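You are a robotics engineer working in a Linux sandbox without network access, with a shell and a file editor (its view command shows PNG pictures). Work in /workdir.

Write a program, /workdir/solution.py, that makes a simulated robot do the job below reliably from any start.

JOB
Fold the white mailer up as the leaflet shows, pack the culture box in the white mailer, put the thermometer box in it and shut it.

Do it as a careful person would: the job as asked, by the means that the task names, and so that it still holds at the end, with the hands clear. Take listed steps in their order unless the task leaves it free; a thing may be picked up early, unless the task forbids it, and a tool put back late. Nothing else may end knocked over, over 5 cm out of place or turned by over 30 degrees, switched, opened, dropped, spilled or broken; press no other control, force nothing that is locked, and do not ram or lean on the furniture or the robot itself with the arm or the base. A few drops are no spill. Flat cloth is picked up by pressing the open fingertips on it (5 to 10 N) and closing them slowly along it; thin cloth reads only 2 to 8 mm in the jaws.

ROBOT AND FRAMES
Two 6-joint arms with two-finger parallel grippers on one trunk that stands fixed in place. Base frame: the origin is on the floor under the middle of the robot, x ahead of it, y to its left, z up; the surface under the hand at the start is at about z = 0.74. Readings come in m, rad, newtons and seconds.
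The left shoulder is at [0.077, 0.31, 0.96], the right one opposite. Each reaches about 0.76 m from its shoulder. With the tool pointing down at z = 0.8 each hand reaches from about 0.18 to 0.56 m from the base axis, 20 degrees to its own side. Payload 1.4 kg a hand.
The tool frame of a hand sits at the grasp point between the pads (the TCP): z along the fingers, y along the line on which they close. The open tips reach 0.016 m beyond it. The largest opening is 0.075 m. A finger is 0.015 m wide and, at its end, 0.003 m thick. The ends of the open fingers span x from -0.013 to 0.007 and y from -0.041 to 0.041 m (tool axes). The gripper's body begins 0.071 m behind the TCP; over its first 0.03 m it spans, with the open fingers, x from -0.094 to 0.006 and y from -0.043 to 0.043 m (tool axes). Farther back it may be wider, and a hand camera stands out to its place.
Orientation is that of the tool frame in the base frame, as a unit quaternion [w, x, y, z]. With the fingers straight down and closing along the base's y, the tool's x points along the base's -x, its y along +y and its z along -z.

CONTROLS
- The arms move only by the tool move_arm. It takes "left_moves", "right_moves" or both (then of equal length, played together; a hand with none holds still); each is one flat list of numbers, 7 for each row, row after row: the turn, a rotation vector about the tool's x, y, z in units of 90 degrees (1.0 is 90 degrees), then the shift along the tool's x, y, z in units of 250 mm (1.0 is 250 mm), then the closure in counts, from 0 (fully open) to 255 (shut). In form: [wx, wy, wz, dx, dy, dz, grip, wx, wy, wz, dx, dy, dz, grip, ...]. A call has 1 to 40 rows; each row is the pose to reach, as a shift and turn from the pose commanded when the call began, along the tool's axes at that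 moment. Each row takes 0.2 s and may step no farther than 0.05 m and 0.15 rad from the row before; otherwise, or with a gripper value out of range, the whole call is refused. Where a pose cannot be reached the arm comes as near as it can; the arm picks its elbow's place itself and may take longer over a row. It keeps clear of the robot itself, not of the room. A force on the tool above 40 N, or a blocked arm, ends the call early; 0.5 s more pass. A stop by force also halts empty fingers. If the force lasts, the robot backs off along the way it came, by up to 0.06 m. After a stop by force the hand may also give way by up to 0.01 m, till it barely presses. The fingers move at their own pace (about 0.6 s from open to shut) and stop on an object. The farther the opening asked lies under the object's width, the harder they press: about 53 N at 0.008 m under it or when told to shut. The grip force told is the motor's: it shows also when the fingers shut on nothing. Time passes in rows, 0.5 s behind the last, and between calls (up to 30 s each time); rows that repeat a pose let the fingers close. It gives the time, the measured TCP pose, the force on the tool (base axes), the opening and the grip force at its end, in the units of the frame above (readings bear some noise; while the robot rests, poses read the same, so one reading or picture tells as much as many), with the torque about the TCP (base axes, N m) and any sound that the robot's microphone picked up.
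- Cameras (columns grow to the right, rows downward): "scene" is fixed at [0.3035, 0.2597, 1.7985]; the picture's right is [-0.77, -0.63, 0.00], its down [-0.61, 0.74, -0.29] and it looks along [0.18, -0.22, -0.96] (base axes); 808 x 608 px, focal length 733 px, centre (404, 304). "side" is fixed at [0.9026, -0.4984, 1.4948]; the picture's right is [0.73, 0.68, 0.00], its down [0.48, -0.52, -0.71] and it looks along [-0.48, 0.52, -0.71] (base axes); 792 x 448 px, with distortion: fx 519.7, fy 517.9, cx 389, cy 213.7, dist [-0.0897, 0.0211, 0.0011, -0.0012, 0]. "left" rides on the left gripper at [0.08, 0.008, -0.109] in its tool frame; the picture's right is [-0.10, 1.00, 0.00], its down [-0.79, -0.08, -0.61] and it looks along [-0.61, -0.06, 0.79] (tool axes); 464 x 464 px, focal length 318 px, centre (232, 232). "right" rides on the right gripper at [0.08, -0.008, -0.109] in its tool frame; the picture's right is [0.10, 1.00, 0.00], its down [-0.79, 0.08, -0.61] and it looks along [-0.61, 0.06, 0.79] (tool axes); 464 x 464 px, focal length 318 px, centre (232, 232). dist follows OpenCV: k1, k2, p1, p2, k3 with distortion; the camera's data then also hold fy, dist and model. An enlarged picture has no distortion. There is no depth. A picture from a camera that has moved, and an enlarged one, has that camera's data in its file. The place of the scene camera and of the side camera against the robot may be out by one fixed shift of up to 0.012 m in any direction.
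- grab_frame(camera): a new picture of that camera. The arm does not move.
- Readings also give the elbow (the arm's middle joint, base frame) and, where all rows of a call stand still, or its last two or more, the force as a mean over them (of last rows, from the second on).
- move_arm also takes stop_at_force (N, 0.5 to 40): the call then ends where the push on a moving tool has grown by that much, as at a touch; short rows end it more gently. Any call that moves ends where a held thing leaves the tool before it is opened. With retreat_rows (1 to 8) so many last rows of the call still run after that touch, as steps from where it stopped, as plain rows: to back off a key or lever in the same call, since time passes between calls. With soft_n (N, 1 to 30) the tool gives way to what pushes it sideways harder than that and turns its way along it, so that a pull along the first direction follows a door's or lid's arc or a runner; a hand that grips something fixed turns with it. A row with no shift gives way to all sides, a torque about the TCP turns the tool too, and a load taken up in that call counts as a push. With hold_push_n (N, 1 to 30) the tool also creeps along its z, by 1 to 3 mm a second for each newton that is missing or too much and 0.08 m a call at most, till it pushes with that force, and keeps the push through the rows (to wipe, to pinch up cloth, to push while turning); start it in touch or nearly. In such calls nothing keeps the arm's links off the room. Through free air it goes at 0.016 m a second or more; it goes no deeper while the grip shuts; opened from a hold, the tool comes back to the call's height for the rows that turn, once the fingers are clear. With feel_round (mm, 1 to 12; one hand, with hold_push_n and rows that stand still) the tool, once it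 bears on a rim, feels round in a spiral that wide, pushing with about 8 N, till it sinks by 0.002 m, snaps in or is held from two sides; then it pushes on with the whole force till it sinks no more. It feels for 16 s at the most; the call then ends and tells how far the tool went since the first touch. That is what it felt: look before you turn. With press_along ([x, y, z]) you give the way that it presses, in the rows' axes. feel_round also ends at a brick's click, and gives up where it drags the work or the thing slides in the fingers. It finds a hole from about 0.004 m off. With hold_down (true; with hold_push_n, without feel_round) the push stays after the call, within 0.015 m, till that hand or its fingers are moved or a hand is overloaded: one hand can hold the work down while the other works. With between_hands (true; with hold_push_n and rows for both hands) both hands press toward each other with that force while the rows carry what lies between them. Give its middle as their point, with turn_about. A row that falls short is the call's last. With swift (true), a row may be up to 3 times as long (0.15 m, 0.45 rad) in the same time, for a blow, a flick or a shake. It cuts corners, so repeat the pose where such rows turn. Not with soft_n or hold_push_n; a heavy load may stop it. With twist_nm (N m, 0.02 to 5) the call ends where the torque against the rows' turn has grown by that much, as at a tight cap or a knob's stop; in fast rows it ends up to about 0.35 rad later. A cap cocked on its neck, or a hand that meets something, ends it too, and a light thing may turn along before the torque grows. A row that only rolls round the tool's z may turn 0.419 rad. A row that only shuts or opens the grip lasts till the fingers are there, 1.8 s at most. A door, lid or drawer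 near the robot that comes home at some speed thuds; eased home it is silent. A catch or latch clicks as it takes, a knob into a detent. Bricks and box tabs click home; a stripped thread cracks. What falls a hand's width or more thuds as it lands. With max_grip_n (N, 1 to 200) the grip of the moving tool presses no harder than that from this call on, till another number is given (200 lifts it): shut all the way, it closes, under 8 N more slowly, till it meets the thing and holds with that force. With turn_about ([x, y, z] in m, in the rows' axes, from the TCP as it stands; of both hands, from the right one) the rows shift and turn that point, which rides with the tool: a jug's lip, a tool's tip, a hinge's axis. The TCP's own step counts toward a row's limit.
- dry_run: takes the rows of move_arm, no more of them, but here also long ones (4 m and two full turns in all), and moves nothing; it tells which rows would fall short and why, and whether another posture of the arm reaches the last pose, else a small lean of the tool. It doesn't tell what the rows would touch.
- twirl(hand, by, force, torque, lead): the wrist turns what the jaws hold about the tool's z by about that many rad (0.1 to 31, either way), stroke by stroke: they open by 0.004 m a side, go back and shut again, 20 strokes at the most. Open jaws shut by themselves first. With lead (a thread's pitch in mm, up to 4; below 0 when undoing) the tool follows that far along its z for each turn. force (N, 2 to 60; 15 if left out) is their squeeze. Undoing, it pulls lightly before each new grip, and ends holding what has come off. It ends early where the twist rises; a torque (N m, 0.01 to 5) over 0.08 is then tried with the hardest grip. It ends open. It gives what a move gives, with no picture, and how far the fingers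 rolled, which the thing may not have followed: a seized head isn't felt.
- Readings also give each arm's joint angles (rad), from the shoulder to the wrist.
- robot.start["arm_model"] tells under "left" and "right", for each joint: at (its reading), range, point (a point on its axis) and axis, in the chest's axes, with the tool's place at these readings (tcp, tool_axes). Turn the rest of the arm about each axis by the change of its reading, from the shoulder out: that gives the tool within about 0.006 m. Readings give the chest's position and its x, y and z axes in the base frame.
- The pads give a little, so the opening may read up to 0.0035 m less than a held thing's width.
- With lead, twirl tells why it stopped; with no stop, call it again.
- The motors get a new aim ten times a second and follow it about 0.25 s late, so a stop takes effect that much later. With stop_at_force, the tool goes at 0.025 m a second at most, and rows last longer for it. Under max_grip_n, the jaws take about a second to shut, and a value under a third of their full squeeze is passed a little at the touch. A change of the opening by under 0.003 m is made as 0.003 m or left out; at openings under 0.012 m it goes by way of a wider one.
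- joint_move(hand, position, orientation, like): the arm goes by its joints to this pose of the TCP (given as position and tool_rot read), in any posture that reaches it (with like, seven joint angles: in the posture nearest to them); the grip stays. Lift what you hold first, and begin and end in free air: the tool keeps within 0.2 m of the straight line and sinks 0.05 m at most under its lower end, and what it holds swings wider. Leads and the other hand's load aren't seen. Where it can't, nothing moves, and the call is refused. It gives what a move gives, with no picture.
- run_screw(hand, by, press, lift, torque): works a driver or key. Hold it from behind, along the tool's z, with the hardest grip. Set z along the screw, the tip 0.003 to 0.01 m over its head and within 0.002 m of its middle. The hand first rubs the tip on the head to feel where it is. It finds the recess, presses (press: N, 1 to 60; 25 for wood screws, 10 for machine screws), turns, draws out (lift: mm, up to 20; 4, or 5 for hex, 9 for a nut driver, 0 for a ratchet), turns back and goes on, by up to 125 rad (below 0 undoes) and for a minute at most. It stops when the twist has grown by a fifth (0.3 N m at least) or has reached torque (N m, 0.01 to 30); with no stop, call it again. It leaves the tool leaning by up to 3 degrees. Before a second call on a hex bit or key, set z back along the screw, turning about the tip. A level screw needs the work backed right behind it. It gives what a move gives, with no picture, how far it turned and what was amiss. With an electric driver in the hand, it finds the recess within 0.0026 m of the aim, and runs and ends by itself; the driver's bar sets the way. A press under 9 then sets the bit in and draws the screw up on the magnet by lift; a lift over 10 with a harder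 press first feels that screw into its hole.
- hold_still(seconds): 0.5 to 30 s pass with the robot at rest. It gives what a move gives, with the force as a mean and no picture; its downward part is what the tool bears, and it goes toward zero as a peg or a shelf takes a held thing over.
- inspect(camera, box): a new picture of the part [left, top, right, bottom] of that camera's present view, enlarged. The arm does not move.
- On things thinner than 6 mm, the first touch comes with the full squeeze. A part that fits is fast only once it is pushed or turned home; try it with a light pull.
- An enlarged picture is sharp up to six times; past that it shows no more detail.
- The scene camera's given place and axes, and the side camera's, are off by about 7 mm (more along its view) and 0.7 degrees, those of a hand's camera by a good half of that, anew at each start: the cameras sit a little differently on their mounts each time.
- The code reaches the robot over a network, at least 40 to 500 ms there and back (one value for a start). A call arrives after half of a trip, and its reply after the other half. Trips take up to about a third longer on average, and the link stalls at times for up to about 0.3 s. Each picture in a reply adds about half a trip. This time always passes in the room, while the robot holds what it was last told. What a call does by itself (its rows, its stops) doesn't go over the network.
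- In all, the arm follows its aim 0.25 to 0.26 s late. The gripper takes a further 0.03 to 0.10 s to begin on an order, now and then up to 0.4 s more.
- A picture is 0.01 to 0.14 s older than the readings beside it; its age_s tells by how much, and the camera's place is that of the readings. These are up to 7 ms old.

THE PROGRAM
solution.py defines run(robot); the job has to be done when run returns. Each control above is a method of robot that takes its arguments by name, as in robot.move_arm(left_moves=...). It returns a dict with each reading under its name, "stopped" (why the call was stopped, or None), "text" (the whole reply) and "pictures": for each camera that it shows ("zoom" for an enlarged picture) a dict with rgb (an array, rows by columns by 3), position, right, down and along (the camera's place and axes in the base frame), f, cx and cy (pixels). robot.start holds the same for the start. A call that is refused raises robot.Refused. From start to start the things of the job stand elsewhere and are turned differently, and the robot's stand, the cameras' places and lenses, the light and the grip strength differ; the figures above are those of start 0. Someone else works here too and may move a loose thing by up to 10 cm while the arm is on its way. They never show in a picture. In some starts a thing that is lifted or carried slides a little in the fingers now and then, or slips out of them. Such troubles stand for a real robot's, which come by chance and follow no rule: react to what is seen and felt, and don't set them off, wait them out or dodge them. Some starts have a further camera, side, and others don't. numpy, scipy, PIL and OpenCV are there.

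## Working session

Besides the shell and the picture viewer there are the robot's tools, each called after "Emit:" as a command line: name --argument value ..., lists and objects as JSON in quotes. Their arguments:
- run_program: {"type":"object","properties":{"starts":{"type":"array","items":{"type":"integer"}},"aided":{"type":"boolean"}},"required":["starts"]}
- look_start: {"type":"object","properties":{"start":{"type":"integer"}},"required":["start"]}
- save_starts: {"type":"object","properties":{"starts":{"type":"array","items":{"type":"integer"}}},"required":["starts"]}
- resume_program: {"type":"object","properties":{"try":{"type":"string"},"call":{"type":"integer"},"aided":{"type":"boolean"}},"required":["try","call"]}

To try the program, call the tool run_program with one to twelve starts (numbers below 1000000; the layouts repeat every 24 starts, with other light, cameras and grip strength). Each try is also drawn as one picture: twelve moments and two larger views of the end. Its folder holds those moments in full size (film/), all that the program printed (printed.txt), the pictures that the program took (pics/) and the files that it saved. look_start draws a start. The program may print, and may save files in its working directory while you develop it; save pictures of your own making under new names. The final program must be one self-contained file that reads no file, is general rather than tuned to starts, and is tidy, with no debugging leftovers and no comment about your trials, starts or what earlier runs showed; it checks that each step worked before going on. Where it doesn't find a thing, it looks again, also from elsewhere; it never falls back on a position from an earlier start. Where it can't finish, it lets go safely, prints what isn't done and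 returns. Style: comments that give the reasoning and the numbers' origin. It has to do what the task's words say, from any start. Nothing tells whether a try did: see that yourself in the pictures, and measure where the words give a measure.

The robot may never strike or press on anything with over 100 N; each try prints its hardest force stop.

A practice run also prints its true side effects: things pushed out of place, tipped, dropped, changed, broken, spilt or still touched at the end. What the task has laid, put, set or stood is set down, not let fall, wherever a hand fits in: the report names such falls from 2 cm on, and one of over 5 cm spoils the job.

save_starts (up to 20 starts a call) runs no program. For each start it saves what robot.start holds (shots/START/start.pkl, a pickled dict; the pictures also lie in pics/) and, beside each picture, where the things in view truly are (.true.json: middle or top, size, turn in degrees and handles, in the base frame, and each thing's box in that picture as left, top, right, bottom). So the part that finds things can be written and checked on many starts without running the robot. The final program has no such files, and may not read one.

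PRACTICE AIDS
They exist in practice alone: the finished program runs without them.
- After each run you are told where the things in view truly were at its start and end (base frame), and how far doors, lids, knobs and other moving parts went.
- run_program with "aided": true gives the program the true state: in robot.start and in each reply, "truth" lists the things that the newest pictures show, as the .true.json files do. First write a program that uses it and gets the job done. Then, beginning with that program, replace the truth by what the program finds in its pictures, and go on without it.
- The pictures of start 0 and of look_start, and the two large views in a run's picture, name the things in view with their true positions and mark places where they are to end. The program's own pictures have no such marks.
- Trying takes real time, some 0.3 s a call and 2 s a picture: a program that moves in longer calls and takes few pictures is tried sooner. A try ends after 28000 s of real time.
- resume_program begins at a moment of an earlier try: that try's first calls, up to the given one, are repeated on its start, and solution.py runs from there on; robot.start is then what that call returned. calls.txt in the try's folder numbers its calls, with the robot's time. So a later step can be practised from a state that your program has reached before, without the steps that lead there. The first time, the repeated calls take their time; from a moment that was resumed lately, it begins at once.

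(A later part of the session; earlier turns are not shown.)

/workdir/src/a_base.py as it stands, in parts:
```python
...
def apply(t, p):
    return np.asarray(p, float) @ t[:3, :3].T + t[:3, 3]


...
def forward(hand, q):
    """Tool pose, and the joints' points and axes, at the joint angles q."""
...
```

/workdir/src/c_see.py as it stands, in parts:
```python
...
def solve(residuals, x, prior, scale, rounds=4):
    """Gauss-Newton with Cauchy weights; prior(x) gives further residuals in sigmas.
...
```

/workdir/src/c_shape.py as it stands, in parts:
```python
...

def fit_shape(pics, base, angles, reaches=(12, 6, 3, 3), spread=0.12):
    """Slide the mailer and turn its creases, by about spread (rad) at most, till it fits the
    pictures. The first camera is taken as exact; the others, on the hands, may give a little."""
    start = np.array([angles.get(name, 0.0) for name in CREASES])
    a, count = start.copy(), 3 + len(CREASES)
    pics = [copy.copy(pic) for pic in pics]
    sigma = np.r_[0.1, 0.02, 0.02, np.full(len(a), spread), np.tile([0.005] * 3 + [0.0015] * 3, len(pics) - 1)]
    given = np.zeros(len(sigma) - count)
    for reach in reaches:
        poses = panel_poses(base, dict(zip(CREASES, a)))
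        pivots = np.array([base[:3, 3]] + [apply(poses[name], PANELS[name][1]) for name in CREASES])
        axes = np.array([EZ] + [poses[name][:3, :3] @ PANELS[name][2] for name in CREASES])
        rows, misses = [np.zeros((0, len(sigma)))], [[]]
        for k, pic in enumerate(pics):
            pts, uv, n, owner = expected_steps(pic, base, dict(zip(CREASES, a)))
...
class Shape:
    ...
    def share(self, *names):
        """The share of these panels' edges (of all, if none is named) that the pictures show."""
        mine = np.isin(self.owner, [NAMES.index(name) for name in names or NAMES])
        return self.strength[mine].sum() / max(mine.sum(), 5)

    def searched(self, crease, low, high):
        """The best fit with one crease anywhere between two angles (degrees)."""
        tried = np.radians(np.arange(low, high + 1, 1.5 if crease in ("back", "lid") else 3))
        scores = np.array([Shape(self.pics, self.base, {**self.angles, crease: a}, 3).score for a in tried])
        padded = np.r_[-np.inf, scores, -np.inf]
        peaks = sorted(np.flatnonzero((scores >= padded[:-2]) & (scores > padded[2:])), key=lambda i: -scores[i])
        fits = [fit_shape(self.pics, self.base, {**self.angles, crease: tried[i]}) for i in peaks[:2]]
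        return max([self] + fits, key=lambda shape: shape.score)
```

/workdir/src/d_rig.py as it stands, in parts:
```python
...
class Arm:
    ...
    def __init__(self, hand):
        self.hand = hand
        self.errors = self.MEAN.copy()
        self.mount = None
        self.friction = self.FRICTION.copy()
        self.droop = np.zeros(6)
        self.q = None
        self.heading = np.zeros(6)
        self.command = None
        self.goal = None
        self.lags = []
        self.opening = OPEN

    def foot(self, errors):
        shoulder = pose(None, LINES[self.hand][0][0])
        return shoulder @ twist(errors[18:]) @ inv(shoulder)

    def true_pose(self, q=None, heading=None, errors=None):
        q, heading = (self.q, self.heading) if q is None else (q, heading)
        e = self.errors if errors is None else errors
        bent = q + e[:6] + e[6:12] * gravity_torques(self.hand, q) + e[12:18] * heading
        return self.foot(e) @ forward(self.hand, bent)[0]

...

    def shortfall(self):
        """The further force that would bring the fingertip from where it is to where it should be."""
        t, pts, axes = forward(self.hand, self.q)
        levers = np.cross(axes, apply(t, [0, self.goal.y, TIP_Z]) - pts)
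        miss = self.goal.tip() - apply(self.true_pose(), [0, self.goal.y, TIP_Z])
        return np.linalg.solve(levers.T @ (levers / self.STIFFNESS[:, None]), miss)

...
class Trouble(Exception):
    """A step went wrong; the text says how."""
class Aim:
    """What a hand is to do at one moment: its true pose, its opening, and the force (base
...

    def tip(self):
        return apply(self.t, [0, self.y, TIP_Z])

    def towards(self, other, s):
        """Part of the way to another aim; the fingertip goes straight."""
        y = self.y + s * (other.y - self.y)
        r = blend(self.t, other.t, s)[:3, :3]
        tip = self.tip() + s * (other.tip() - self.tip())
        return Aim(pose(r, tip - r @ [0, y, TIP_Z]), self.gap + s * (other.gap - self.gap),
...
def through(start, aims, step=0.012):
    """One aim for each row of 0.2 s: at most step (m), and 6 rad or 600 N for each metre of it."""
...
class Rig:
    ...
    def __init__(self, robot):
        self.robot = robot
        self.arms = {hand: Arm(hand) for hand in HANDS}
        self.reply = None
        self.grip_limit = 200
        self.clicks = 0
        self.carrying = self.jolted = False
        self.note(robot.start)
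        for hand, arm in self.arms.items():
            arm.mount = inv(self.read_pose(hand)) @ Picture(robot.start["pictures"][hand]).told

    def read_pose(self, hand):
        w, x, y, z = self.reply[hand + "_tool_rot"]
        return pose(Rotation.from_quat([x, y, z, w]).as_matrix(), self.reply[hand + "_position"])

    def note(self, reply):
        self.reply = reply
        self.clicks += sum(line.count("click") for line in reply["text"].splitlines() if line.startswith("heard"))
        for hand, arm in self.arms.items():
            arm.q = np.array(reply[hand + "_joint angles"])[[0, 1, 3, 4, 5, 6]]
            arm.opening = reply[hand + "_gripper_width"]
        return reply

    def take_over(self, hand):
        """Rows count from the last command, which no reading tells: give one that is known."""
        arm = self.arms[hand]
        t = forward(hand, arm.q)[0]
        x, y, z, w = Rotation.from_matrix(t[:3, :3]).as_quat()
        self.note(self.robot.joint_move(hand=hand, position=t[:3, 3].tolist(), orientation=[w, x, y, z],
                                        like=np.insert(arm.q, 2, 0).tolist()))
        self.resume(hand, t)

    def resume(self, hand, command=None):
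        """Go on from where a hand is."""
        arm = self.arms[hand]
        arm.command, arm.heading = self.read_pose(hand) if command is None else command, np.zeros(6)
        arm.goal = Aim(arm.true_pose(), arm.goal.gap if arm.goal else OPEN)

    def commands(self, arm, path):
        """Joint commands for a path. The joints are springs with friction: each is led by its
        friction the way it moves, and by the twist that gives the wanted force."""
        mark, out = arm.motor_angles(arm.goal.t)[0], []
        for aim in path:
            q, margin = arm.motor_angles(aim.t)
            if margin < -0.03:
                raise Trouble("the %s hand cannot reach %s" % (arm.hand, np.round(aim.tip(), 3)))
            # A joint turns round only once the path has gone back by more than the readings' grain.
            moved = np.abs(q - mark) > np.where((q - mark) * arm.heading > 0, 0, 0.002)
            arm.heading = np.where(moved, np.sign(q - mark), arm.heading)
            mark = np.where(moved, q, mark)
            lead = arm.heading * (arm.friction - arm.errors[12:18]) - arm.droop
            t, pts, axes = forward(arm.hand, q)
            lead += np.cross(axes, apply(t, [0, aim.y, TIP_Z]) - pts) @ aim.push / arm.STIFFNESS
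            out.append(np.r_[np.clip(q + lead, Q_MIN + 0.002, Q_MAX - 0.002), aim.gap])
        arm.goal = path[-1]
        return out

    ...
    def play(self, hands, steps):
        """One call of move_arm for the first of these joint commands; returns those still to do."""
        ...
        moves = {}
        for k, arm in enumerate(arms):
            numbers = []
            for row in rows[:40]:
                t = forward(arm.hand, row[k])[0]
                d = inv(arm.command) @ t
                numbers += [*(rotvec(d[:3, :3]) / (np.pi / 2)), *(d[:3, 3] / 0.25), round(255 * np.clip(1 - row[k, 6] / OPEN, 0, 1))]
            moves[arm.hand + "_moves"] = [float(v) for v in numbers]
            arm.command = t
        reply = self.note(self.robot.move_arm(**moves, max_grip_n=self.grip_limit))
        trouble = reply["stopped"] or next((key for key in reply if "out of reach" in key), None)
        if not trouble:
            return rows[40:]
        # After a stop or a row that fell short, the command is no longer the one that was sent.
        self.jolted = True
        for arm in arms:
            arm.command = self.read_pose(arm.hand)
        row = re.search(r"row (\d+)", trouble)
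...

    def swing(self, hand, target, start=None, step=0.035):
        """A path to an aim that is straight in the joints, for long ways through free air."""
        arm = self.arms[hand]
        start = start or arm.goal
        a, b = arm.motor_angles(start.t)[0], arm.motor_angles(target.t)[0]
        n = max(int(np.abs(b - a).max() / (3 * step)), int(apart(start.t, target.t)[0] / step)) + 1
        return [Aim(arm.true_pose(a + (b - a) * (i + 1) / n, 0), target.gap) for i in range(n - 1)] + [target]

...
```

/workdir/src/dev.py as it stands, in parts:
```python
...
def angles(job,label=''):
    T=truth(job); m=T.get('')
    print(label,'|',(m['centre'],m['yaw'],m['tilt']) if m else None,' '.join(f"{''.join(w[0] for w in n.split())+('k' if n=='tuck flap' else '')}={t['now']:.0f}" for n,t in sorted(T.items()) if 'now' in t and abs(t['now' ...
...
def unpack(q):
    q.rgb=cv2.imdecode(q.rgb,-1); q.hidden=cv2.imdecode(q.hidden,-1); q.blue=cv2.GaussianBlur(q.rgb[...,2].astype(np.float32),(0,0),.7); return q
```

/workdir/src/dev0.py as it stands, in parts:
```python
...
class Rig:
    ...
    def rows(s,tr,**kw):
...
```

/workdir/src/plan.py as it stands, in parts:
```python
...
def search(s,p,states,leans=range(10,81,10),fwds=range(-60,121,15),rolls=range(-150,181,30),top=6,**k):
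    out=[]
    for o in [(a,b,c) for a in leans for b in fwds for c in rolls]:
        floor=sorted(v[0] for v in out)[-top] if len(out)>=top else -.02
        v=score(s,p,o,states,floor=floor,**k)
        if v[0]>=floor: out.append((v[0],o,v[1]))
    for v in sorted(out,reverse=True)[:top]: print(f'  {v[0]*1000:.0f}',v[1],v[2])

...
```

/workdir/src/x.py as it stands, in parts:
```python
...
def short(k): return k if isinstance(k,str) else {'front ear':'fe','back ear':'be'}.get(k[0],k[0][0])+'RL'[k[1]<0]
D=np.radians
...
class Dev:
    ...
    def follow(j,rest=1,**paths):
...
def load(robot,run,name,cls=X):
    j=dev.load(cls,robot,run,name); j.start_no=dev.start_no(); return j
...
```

View /workdir/v/a.png

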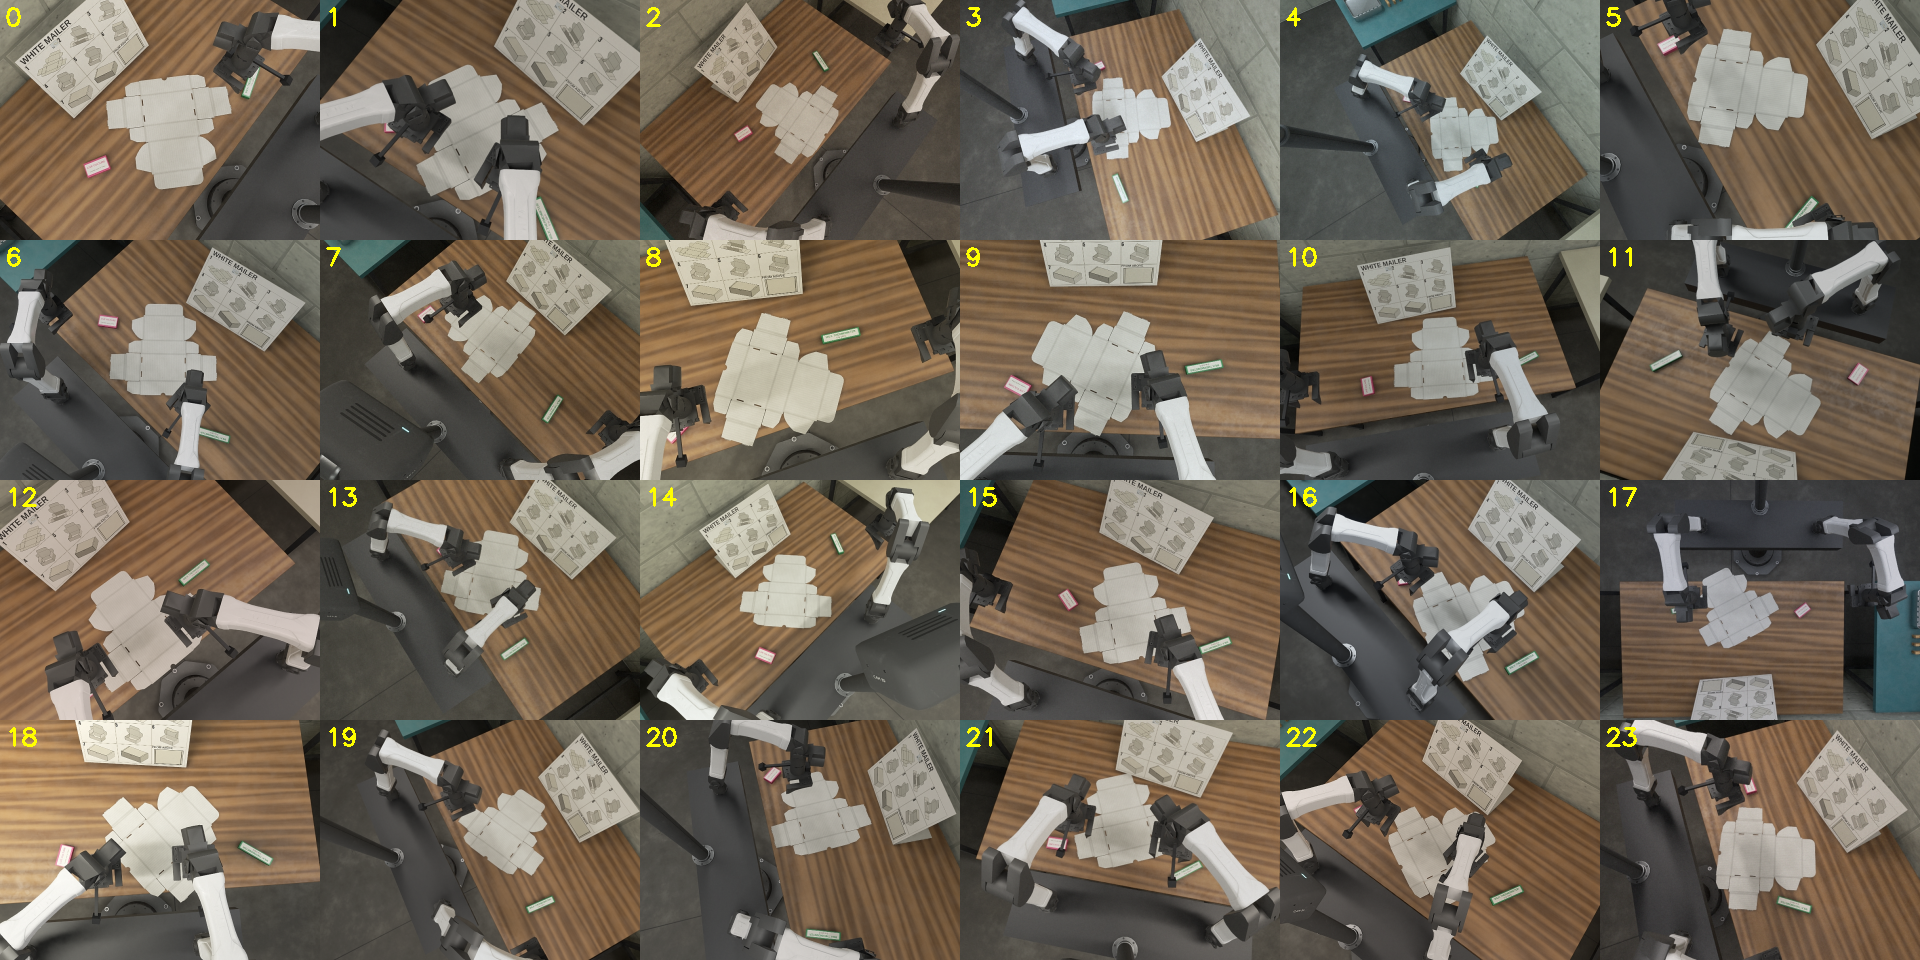

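```bash
cd /workdir; python - <<'E'
import re
s=open('src/d_rig.py').read()
s=s.replace('''        self.lags = []
        self.opening = OPEN
''','''        self.lags = []
        self.opening = OPEN
        self.grip_limit = 200
        self.sent = None
        self.carrying = self.jolted = False
''')
s=s.replace('''        self.grip_limit = 200
        self.clicks = 0
        self.carrying = self.jolted = False
        self.note''','''        self.clicks = 0
        self.note''')
a=s.index('    def take_over'); b=s.index('    def commands')
s=s[:a]+'''    def take_over(self, hand):
        """Rows count from the last command, which no reading tells: give one that is known."""
        arm = self.arms[hand]
        t = forward(hand, arm.q)[0]
        x, y, z, w = Rotation.from_matrix(t[:3, :3]).as_quat()
        self.note(self.robot.joint_move(hand=hand, position=t[:3, 3].tolist(), orientation=[w, x, y, z],
                                        like=np.insert(arm.q, 2, 0).tolist()))
        arm.command, arm.jolted = t, False
        self.resume(hand)

    def resume(self, hand):
        """Go on from where a hand truly is."""
        arm = self.arms[hand]
        arm.goal = Aim(arm.true_pose(), arm.goal.gap if arm.goal else OPEN)

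'''+s[b:]
a=s.index('            arm.command = t\n        reply = '); b=s.index('    def swing')
s=s[:a]+'''            arm.command, arm.sent = t, row[k]
        reply = self.note(self.robot.move_arm(**moves, max_grip_n=min(arm.grip_limit for arm in arms)))
        trouble = reply["stopped"] or next((key for key in reply if "out of reach" in key), None)
        if not trouble:
            return rows[40:]
        if "now the measured one" not in trouble:
            for hand in hands:
                self.take_over(hand)
            raise Trouble(trouble)
        # A stop leaves both hands with commands that are known only roughly.
        for hand, arm in self.arms.items():
            arm.command, arm.jolted = self.read_pose(hand), True
        row = re.search(r"row (\\d+)", trouble)
        if "held thing" in trouble and row and not any(arm.carrying for arm in arms):
            # A flap that slides off a pad counts as a lost load, which it is not.
            for hand, arm in self.arms.items():
                if hand not in hands and arm.goal.push.any():
                    self.play([hand], [arm.sent[None]] * 2)
            return rows[int(row.group(1)):]
        for hand in HANDS:
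            self.resume(hand)
        raise Trouble(trouble)

    def go(self, hand, *aims, step=0.012, rest=1):
        self.follow(rest, **{hand: through(self.arms[hand].goal, aims, step)})

    def arrive(self, hand, *aims, step=0.012, within=0.0025):
        """Go through free air, and once or twice more if the fingertip ends too far off."""
        self.go(hand, *aims, step=step, rest=2)
        for _ in range(2):
            if np.linalg.norm(self.arms[hand].miss()) > within:
                self.resume(hand)
                self.go(hand, aims[-1], rest=2)

'''+s[b:]
s=s.replace('''    def shortfall(self):''','''    def tip(self):
        """Where the fingertip that the hand works with truly is."""
        return apply(self.true_pose(), [0, self.goal.y, TIP_Z])

    def miss(self):
        return self.goal.tip() - self.tip()

    def shortfall(self):''')
s=s.replace('''        miss = self.goal.tip() - apply(self.true_pose(), [0, self.goal.y, TIP_Z])
        return np.linalg.solve(levers.T @ (levers / self.STIFFNESS[:, None]), miss)''','''        return np.linalg.solve(levers.T @ (levers / self.STIFFNESS[:, None]), self.miss())''')
open('src/d_rig.py','w').write(s)

s=open('src/c_shape.py').read()
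s=s.replace('''def fit_shape(pics, base, angles, reaches=(12, 6, 3, 3), spread=0.12):
    """Slide the mailer and turn its creases, by about spread (rad) at most, till it fits the
''','''def fit_shape(pics, base, angles, give, reaches=(12, 6, 3, 3)):
    """Slide the mailer and turn its creases, each by about its give (rad) at most, till it fits the
''').replace("np.full(len(a), spread)","[give[name] for name in CREASES]")
s=s.replace("    def searched(self, crease, low, high):","    def searched(self, give, crease, low, high):").replace("{**self.angles, crease: tried[i]}) for","{**self.angles, crease: tried[i]}, give) for")
open('src/c_shape.py','w').write(s)
E
cat > /tmp/l1.py <<'E'
import sys; sys.path.insert(0,'/workdir/src')
from x import *
import glob,time
for f in sorted(sum([glob.glob(f'/workdir/runs/{r}*/look_*.pkl') for r in sys.argv[1:]],[])):
    label,pics,b0,A0,searches,TA=pickle.load(open(f,'rb')); pics=[dev.unpack(p) for p in pics]
    t0=time.time()
    A=dict(A0); give={k:(.1 if abs(v)>.05 else .01) for k,v in A.items()}
    for k in ('lid','tuck',('wing',-1)):
        if abs(A[k])<.5: A[k]=0; give[k]=.01
    if A['wing',1]<.6 and A['back']>.3: A['wing',1]=D(19); give['wing',1]=.02
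    for s in (1,-1):
        if A['outer',s]>1.4 and not 'run' in label and '058' not in f:
            for k,v in ((('outer',s),90),(('top',s),80),(('inner',s),99),(('front ear',s),90),(('back ear',s),90)): A[k]=D(v); give[k]=.01
    for c in searches: give[c[0]]=.12
    sh=fit_shape(pics,b0,A,give,(20,12,6,3,3))
    for c in searches: sh=sh.searched(give,*c)
    d=inv(b0)@sh.base
    print(f[14:25],label,f'| {sh.share():.2f} moved {d[0,3]*1000:.0f},{d[1,3]*1000:.0f},{np.degrees(d[1,0]):.1f}',' '.join(short(k)+f'={np.degrees(v):.0f}'+(f'({np.degrees(TA[k]):.0f}!)' if abs(TA.get(k,v)-v)>D(3) else '') for k,v in sh.angles.items() if give[k]>.05 or abs(TA.get(k,v)-v)>D(3)),f'{time.time()-t0:.1f}s')
E
python /tmp/l1.py 050 051 052 053 054 055 057 058 059 | cut -c1-200
```

```text
050_start12 shut_lid99 | 0.14 moved 3,15,-2.4 front=92 back=90 lid=85(24!) tuck=90(57!) wR=93 wL=104 0.7s
051_start12 shut_lid100 | 0.71 moved 1,0,0.1 front=91 back=91 lid=85(54!) tuck=90(50!) wR=93 wL=104 0.7s
052_start12 fold_tuck54 | 0.85 moved 3,8,1.2 front=91 back=89 tuck=-7 0.7s
052_start12 fold_wing61 | 0.82 moved 0,1,0.4 front=90 back=89 tuck=-0(-8!) wR=92 0.7s
052_start12 fold_wing61 | 0.83 moved 0,1,-0.3 front=90 back=89 tuck=-0(-8!) wR=92 wL=92 0.7s
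053_start12 fold_tuck57 | 0.83 moved 4,-6,-1.5 front=88 back=91 tuck=126(12!) 0.7s
055_start12 fold_tuck58 | 0.87 moved 3,3,-0.3 front=91 back=90 tuck=98 0.7s
055_start12 fold_wing65 | 0.84 moved -0,1,0.3 front=89 back=89 tuck=97 wR=93 0.6s
055_start12 fold_wing65 | 0.82 moved 1,-0,-0.4 front=90 back=90 tuck=97 wR=94 wL=93 0.6s
055_start12 shut_lid107 | 0.73 moved 1,2,-0.2 front=89 back=93 lid=47 tuck=93(96!) wR=90 wL=92 0.7s
057_start12 shut_lid113 | 0.85 moved 1,-1,-0.1 front=90 back=91 lid=87(91!) tuck=90 wR=93 wL=104 0.8s
058_start36 raise_front30 | 0.99 moved -0,1,0.1 front=16 0.3s
058_start36 raise_front49 | 0.96 moved 1,2,0.8 front=87 feR=-39 feL=-40 1.6s
058_start36 raise_back52 | 0.96 moved -0,0,0.0 front=87 feR=-40 feL=-40 0.1s
058_start36 raise_back56 | 0.97 moved -0,-1,-0.1 front=87 feR=-40 wR=18 feL=-40 0.4s
058_start36 raise_back80 | 0.95 moved 2,3,0.7 front=87 back=83 lid=1 feR=-39 beR=-14 feL=-40 beL=-14 2.6s
058_start36 fold_ears104 | 0.74 moved -1,6,0.3 front=88 back=85 feR=75 beR=-20(-14!) feL=-39 beL=-20(-14!) 1.4s
058_start36 fold_ears104 | 0.93 moved -1,-5,0.5 front=88 back=70 feR=75 beR=-14 feL=84 beL=94 1.5s
058_start36 run10 | 0.92 moved -1,-7,0.3 front=88 back=85 feR=75 beR=-14 feL=84 beL=94 0.7s
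058_start36 fold_side128 | 0.91 moved 3,-0,0.2 front=88 back=84 iR=11 feR=90 beR=-14 feL=84 beL=94 0.3s
058_start36 fold_side171 | 0.62 moved 0,5,0.1 front=88 back=83 oR=99(50!) tR=81(41!) iR=99(66!) feR=89 beR=-9(-13!) feL=83 beL=94 0.6s
058_start36 fold_side128 | 0.88 moved -4,3,-1.0 front=88 back=71 oR=99(50!) tR=77(41!) iR=99(66!) feR=89 beR=-14 iL=9 feL=84 beL=94 0.4s
058_start60 raise_front30 | 1.00 moved -0,3,0.3 front=17 0.4s
058_start60 raise_front49 | 0.97 moved 1,1,0.2 front=89 feR=-40 feL=-40 1.4s
058_start60 raise_back52 | 0.97 moved 0,-0,0.0 front=89 feR=-40 feL=-40 0.1s
058_start60 raise_back56 | 0.97 moved -0,-1,-0.3 front=88 feR=-40 wR=18 feL=-40 0.4s
058_start60 raise_back80 | 0.95 moved -1,2,1.0 front=88 back=84 lid=1 feR=-40 beR=-14 feL=-40 beL=-15 2.6s
058_start60 fold_ears104 | 0.97 moved -1,7,-0.1 front=89 back=77 feR=76 beR=-15 feL=-39 beL=-15 1.4s
058_start60 fold_ears104 | 0.96 moved -1,-3,0.0 front=90 back=71 feR=76 beR=-15 feL=86 beL=94 1.5s
058_start60 run10 | 0.94 moved -2,-5,-0.2 front=89 back=85 feR=76 beR=-15 feL=86 beL=94 0.8s
058_start60 fold_side128 | 0.95 moved 3,-0,0.2 front=89 back=84 iR=12 feR=88 beR=-15 feL=86 beL=94 0.4s
058_start60 fold_side171 | 0.63 moved -0,8,-0.7 front=89 back=87 oR=50 tR=78(46!) iR=104(66!) feR=86 beR=-27(-14!) feL=86 beL=93 0.6s
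058_start60 fold_side128 | 0.89 moved -2,3,-1.1 front=89 back=70 oR=50 tR=68(45!) iR=112(66!) feR=89 beR=-13 iL=10 feL=86 beL=94 0.4s
059_start60 fold_ears104 | 0.80 moved -1,8,-0.1 front=89 back=82 feR=76 beR=-19(-15!) feL=-39 beL=-18 1.4s
```

```bash
cd /workdir; ls -la . src; wc -l src/*.py
```

```text
.:
total 64
drwxr-xr-x  8 agent agent 4096 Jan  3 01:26 .
drwxr-xr-x 22 root  root  4096 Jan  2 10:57 ..
-rw-r--r--  1 agent agent 1287 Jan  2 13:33 geo0.py
-rw-r--r--  1 agent agent 1268 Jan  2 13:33 geo1.py
-rw-r--r--  1 agent agent  456 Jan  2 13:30 mont.py
drwxr-xr-x  2 agent agent 4096 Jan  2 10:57 pics
drwxr-xr-x 61 agent agent 4096 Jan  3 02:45 runs
drwxr-xr-x 26 agent agent 4096 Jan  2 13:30 shots
-rw-r--r--  1 agent agent  657 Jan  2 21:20 sn.py
-rw-r--r--  1 agent agent  718 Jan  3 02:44 solution.py
drwxr-xr-x  3 agent agent 4096 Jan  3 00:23 src
drwxr-xr-x  3 agent agent 4096 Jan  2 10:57 start0
drwxr-xr-x  2 agent agent 4096 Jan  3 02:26 v

src:
total 184
drwxr-xr-x 3 agent agent  4096 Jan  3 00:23 .
drwxr-xr-x 8 agent agent  4096 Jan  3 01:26 ..
drwxr-xr-x 2 agent agent  4096 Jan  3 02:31 __pycache__
-rw-r--r-- 1 agent agent  4266 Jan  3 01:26 a_base.py
-rw-r--r-- 1 agent agent  5852 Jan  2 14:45 b_model.py
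-rw-r--r-- 1 agent agent 10011 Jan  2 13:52 c_see.py
-rw-r--r-- 1 agent agent  8271 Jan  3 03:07 c_shape.py
-rw-r--r-- 1 agent agent  5404 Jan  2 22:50 clear.py
-rw-r--r-- 1 agent agent 14090 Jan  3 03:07 d_rig.py
-rw-r--r-- 1 agent agent  2991 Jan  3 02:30 dev.py
-rw-r--r-- 1 agent agent  2135 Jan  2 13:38 dev0.py
-rw-r--r-- 1 agent agent  5379 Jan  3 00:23 e_survey.py
-rw-r--r-- 1 agent agent  9204 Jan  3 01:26 f_moves.py
-rw-r--r-- 1 agent agent  9228 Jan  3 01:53 g_fold.py
-rw-r--r-- 1 agent agent  6069 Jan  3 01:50 h_lid.py
-rw-r--r-- 1 agent agent   751 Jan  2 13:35 kin0.py
-rw-r--r-- 1 agent agent  7587 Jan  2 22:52 plan.py
-rw-r--r-- 1 agent agent   663 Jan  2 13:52 t_blank.py
-rw-r--r-- 1 agent agent  1176 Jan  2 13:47 t_cal.py
-rw-r--r-- 1 agent agent  1661 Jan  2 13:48 t_cal2.py
-rw-r--r-- 1 agent agent  3457 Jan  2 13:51 t_fing.py
-rw-r--r-- 1 agent agent   536 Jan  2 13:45 t_fr.py
-rw-r--r-- 1 agent agent  1122 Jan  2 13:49 t_fr2.py
-rw-r--r-- 1 agent agent   902 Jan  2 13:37 t_grip.py
-rw-r--r-- 1 agent agent   676 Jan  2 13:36 t_kin.py
-rw-r--r-- 1 agent agent  1122 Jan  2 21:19 t_shape.py
-rw-r--r-- 1 agent agent   286 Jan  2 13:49 t_util.py
-rw-r--r-- 1 agent agent  7434 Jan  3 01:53 x.py
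   138 src/a_base.py
   126 src/b_model.py
   212 src/c_see.py
   154 src/c_shape.py
    85 src/clear.py
   290 src/d_rig.py
    45 src/dev.py
    41 src/dev0.py
   117 src/e_survey.py
   179 src/f_moves.py
   171 src/g_fold.py
   110 src/h_lid.py
    13 src/kin0.py
   115 src/plan.py
    10 src/t_blank.py
    22 src/t_cal.py
    32 src/t_cal2.py
    57 src/t_fing.py
     9 src/t_fr.py
    17 src/t_fr2.py
    18 src/t_grip.py
    12 src/t_kin.py
    15 src/t_shape.py
     5 src/t_util.py
    99 src/x.py
  2092 total
```

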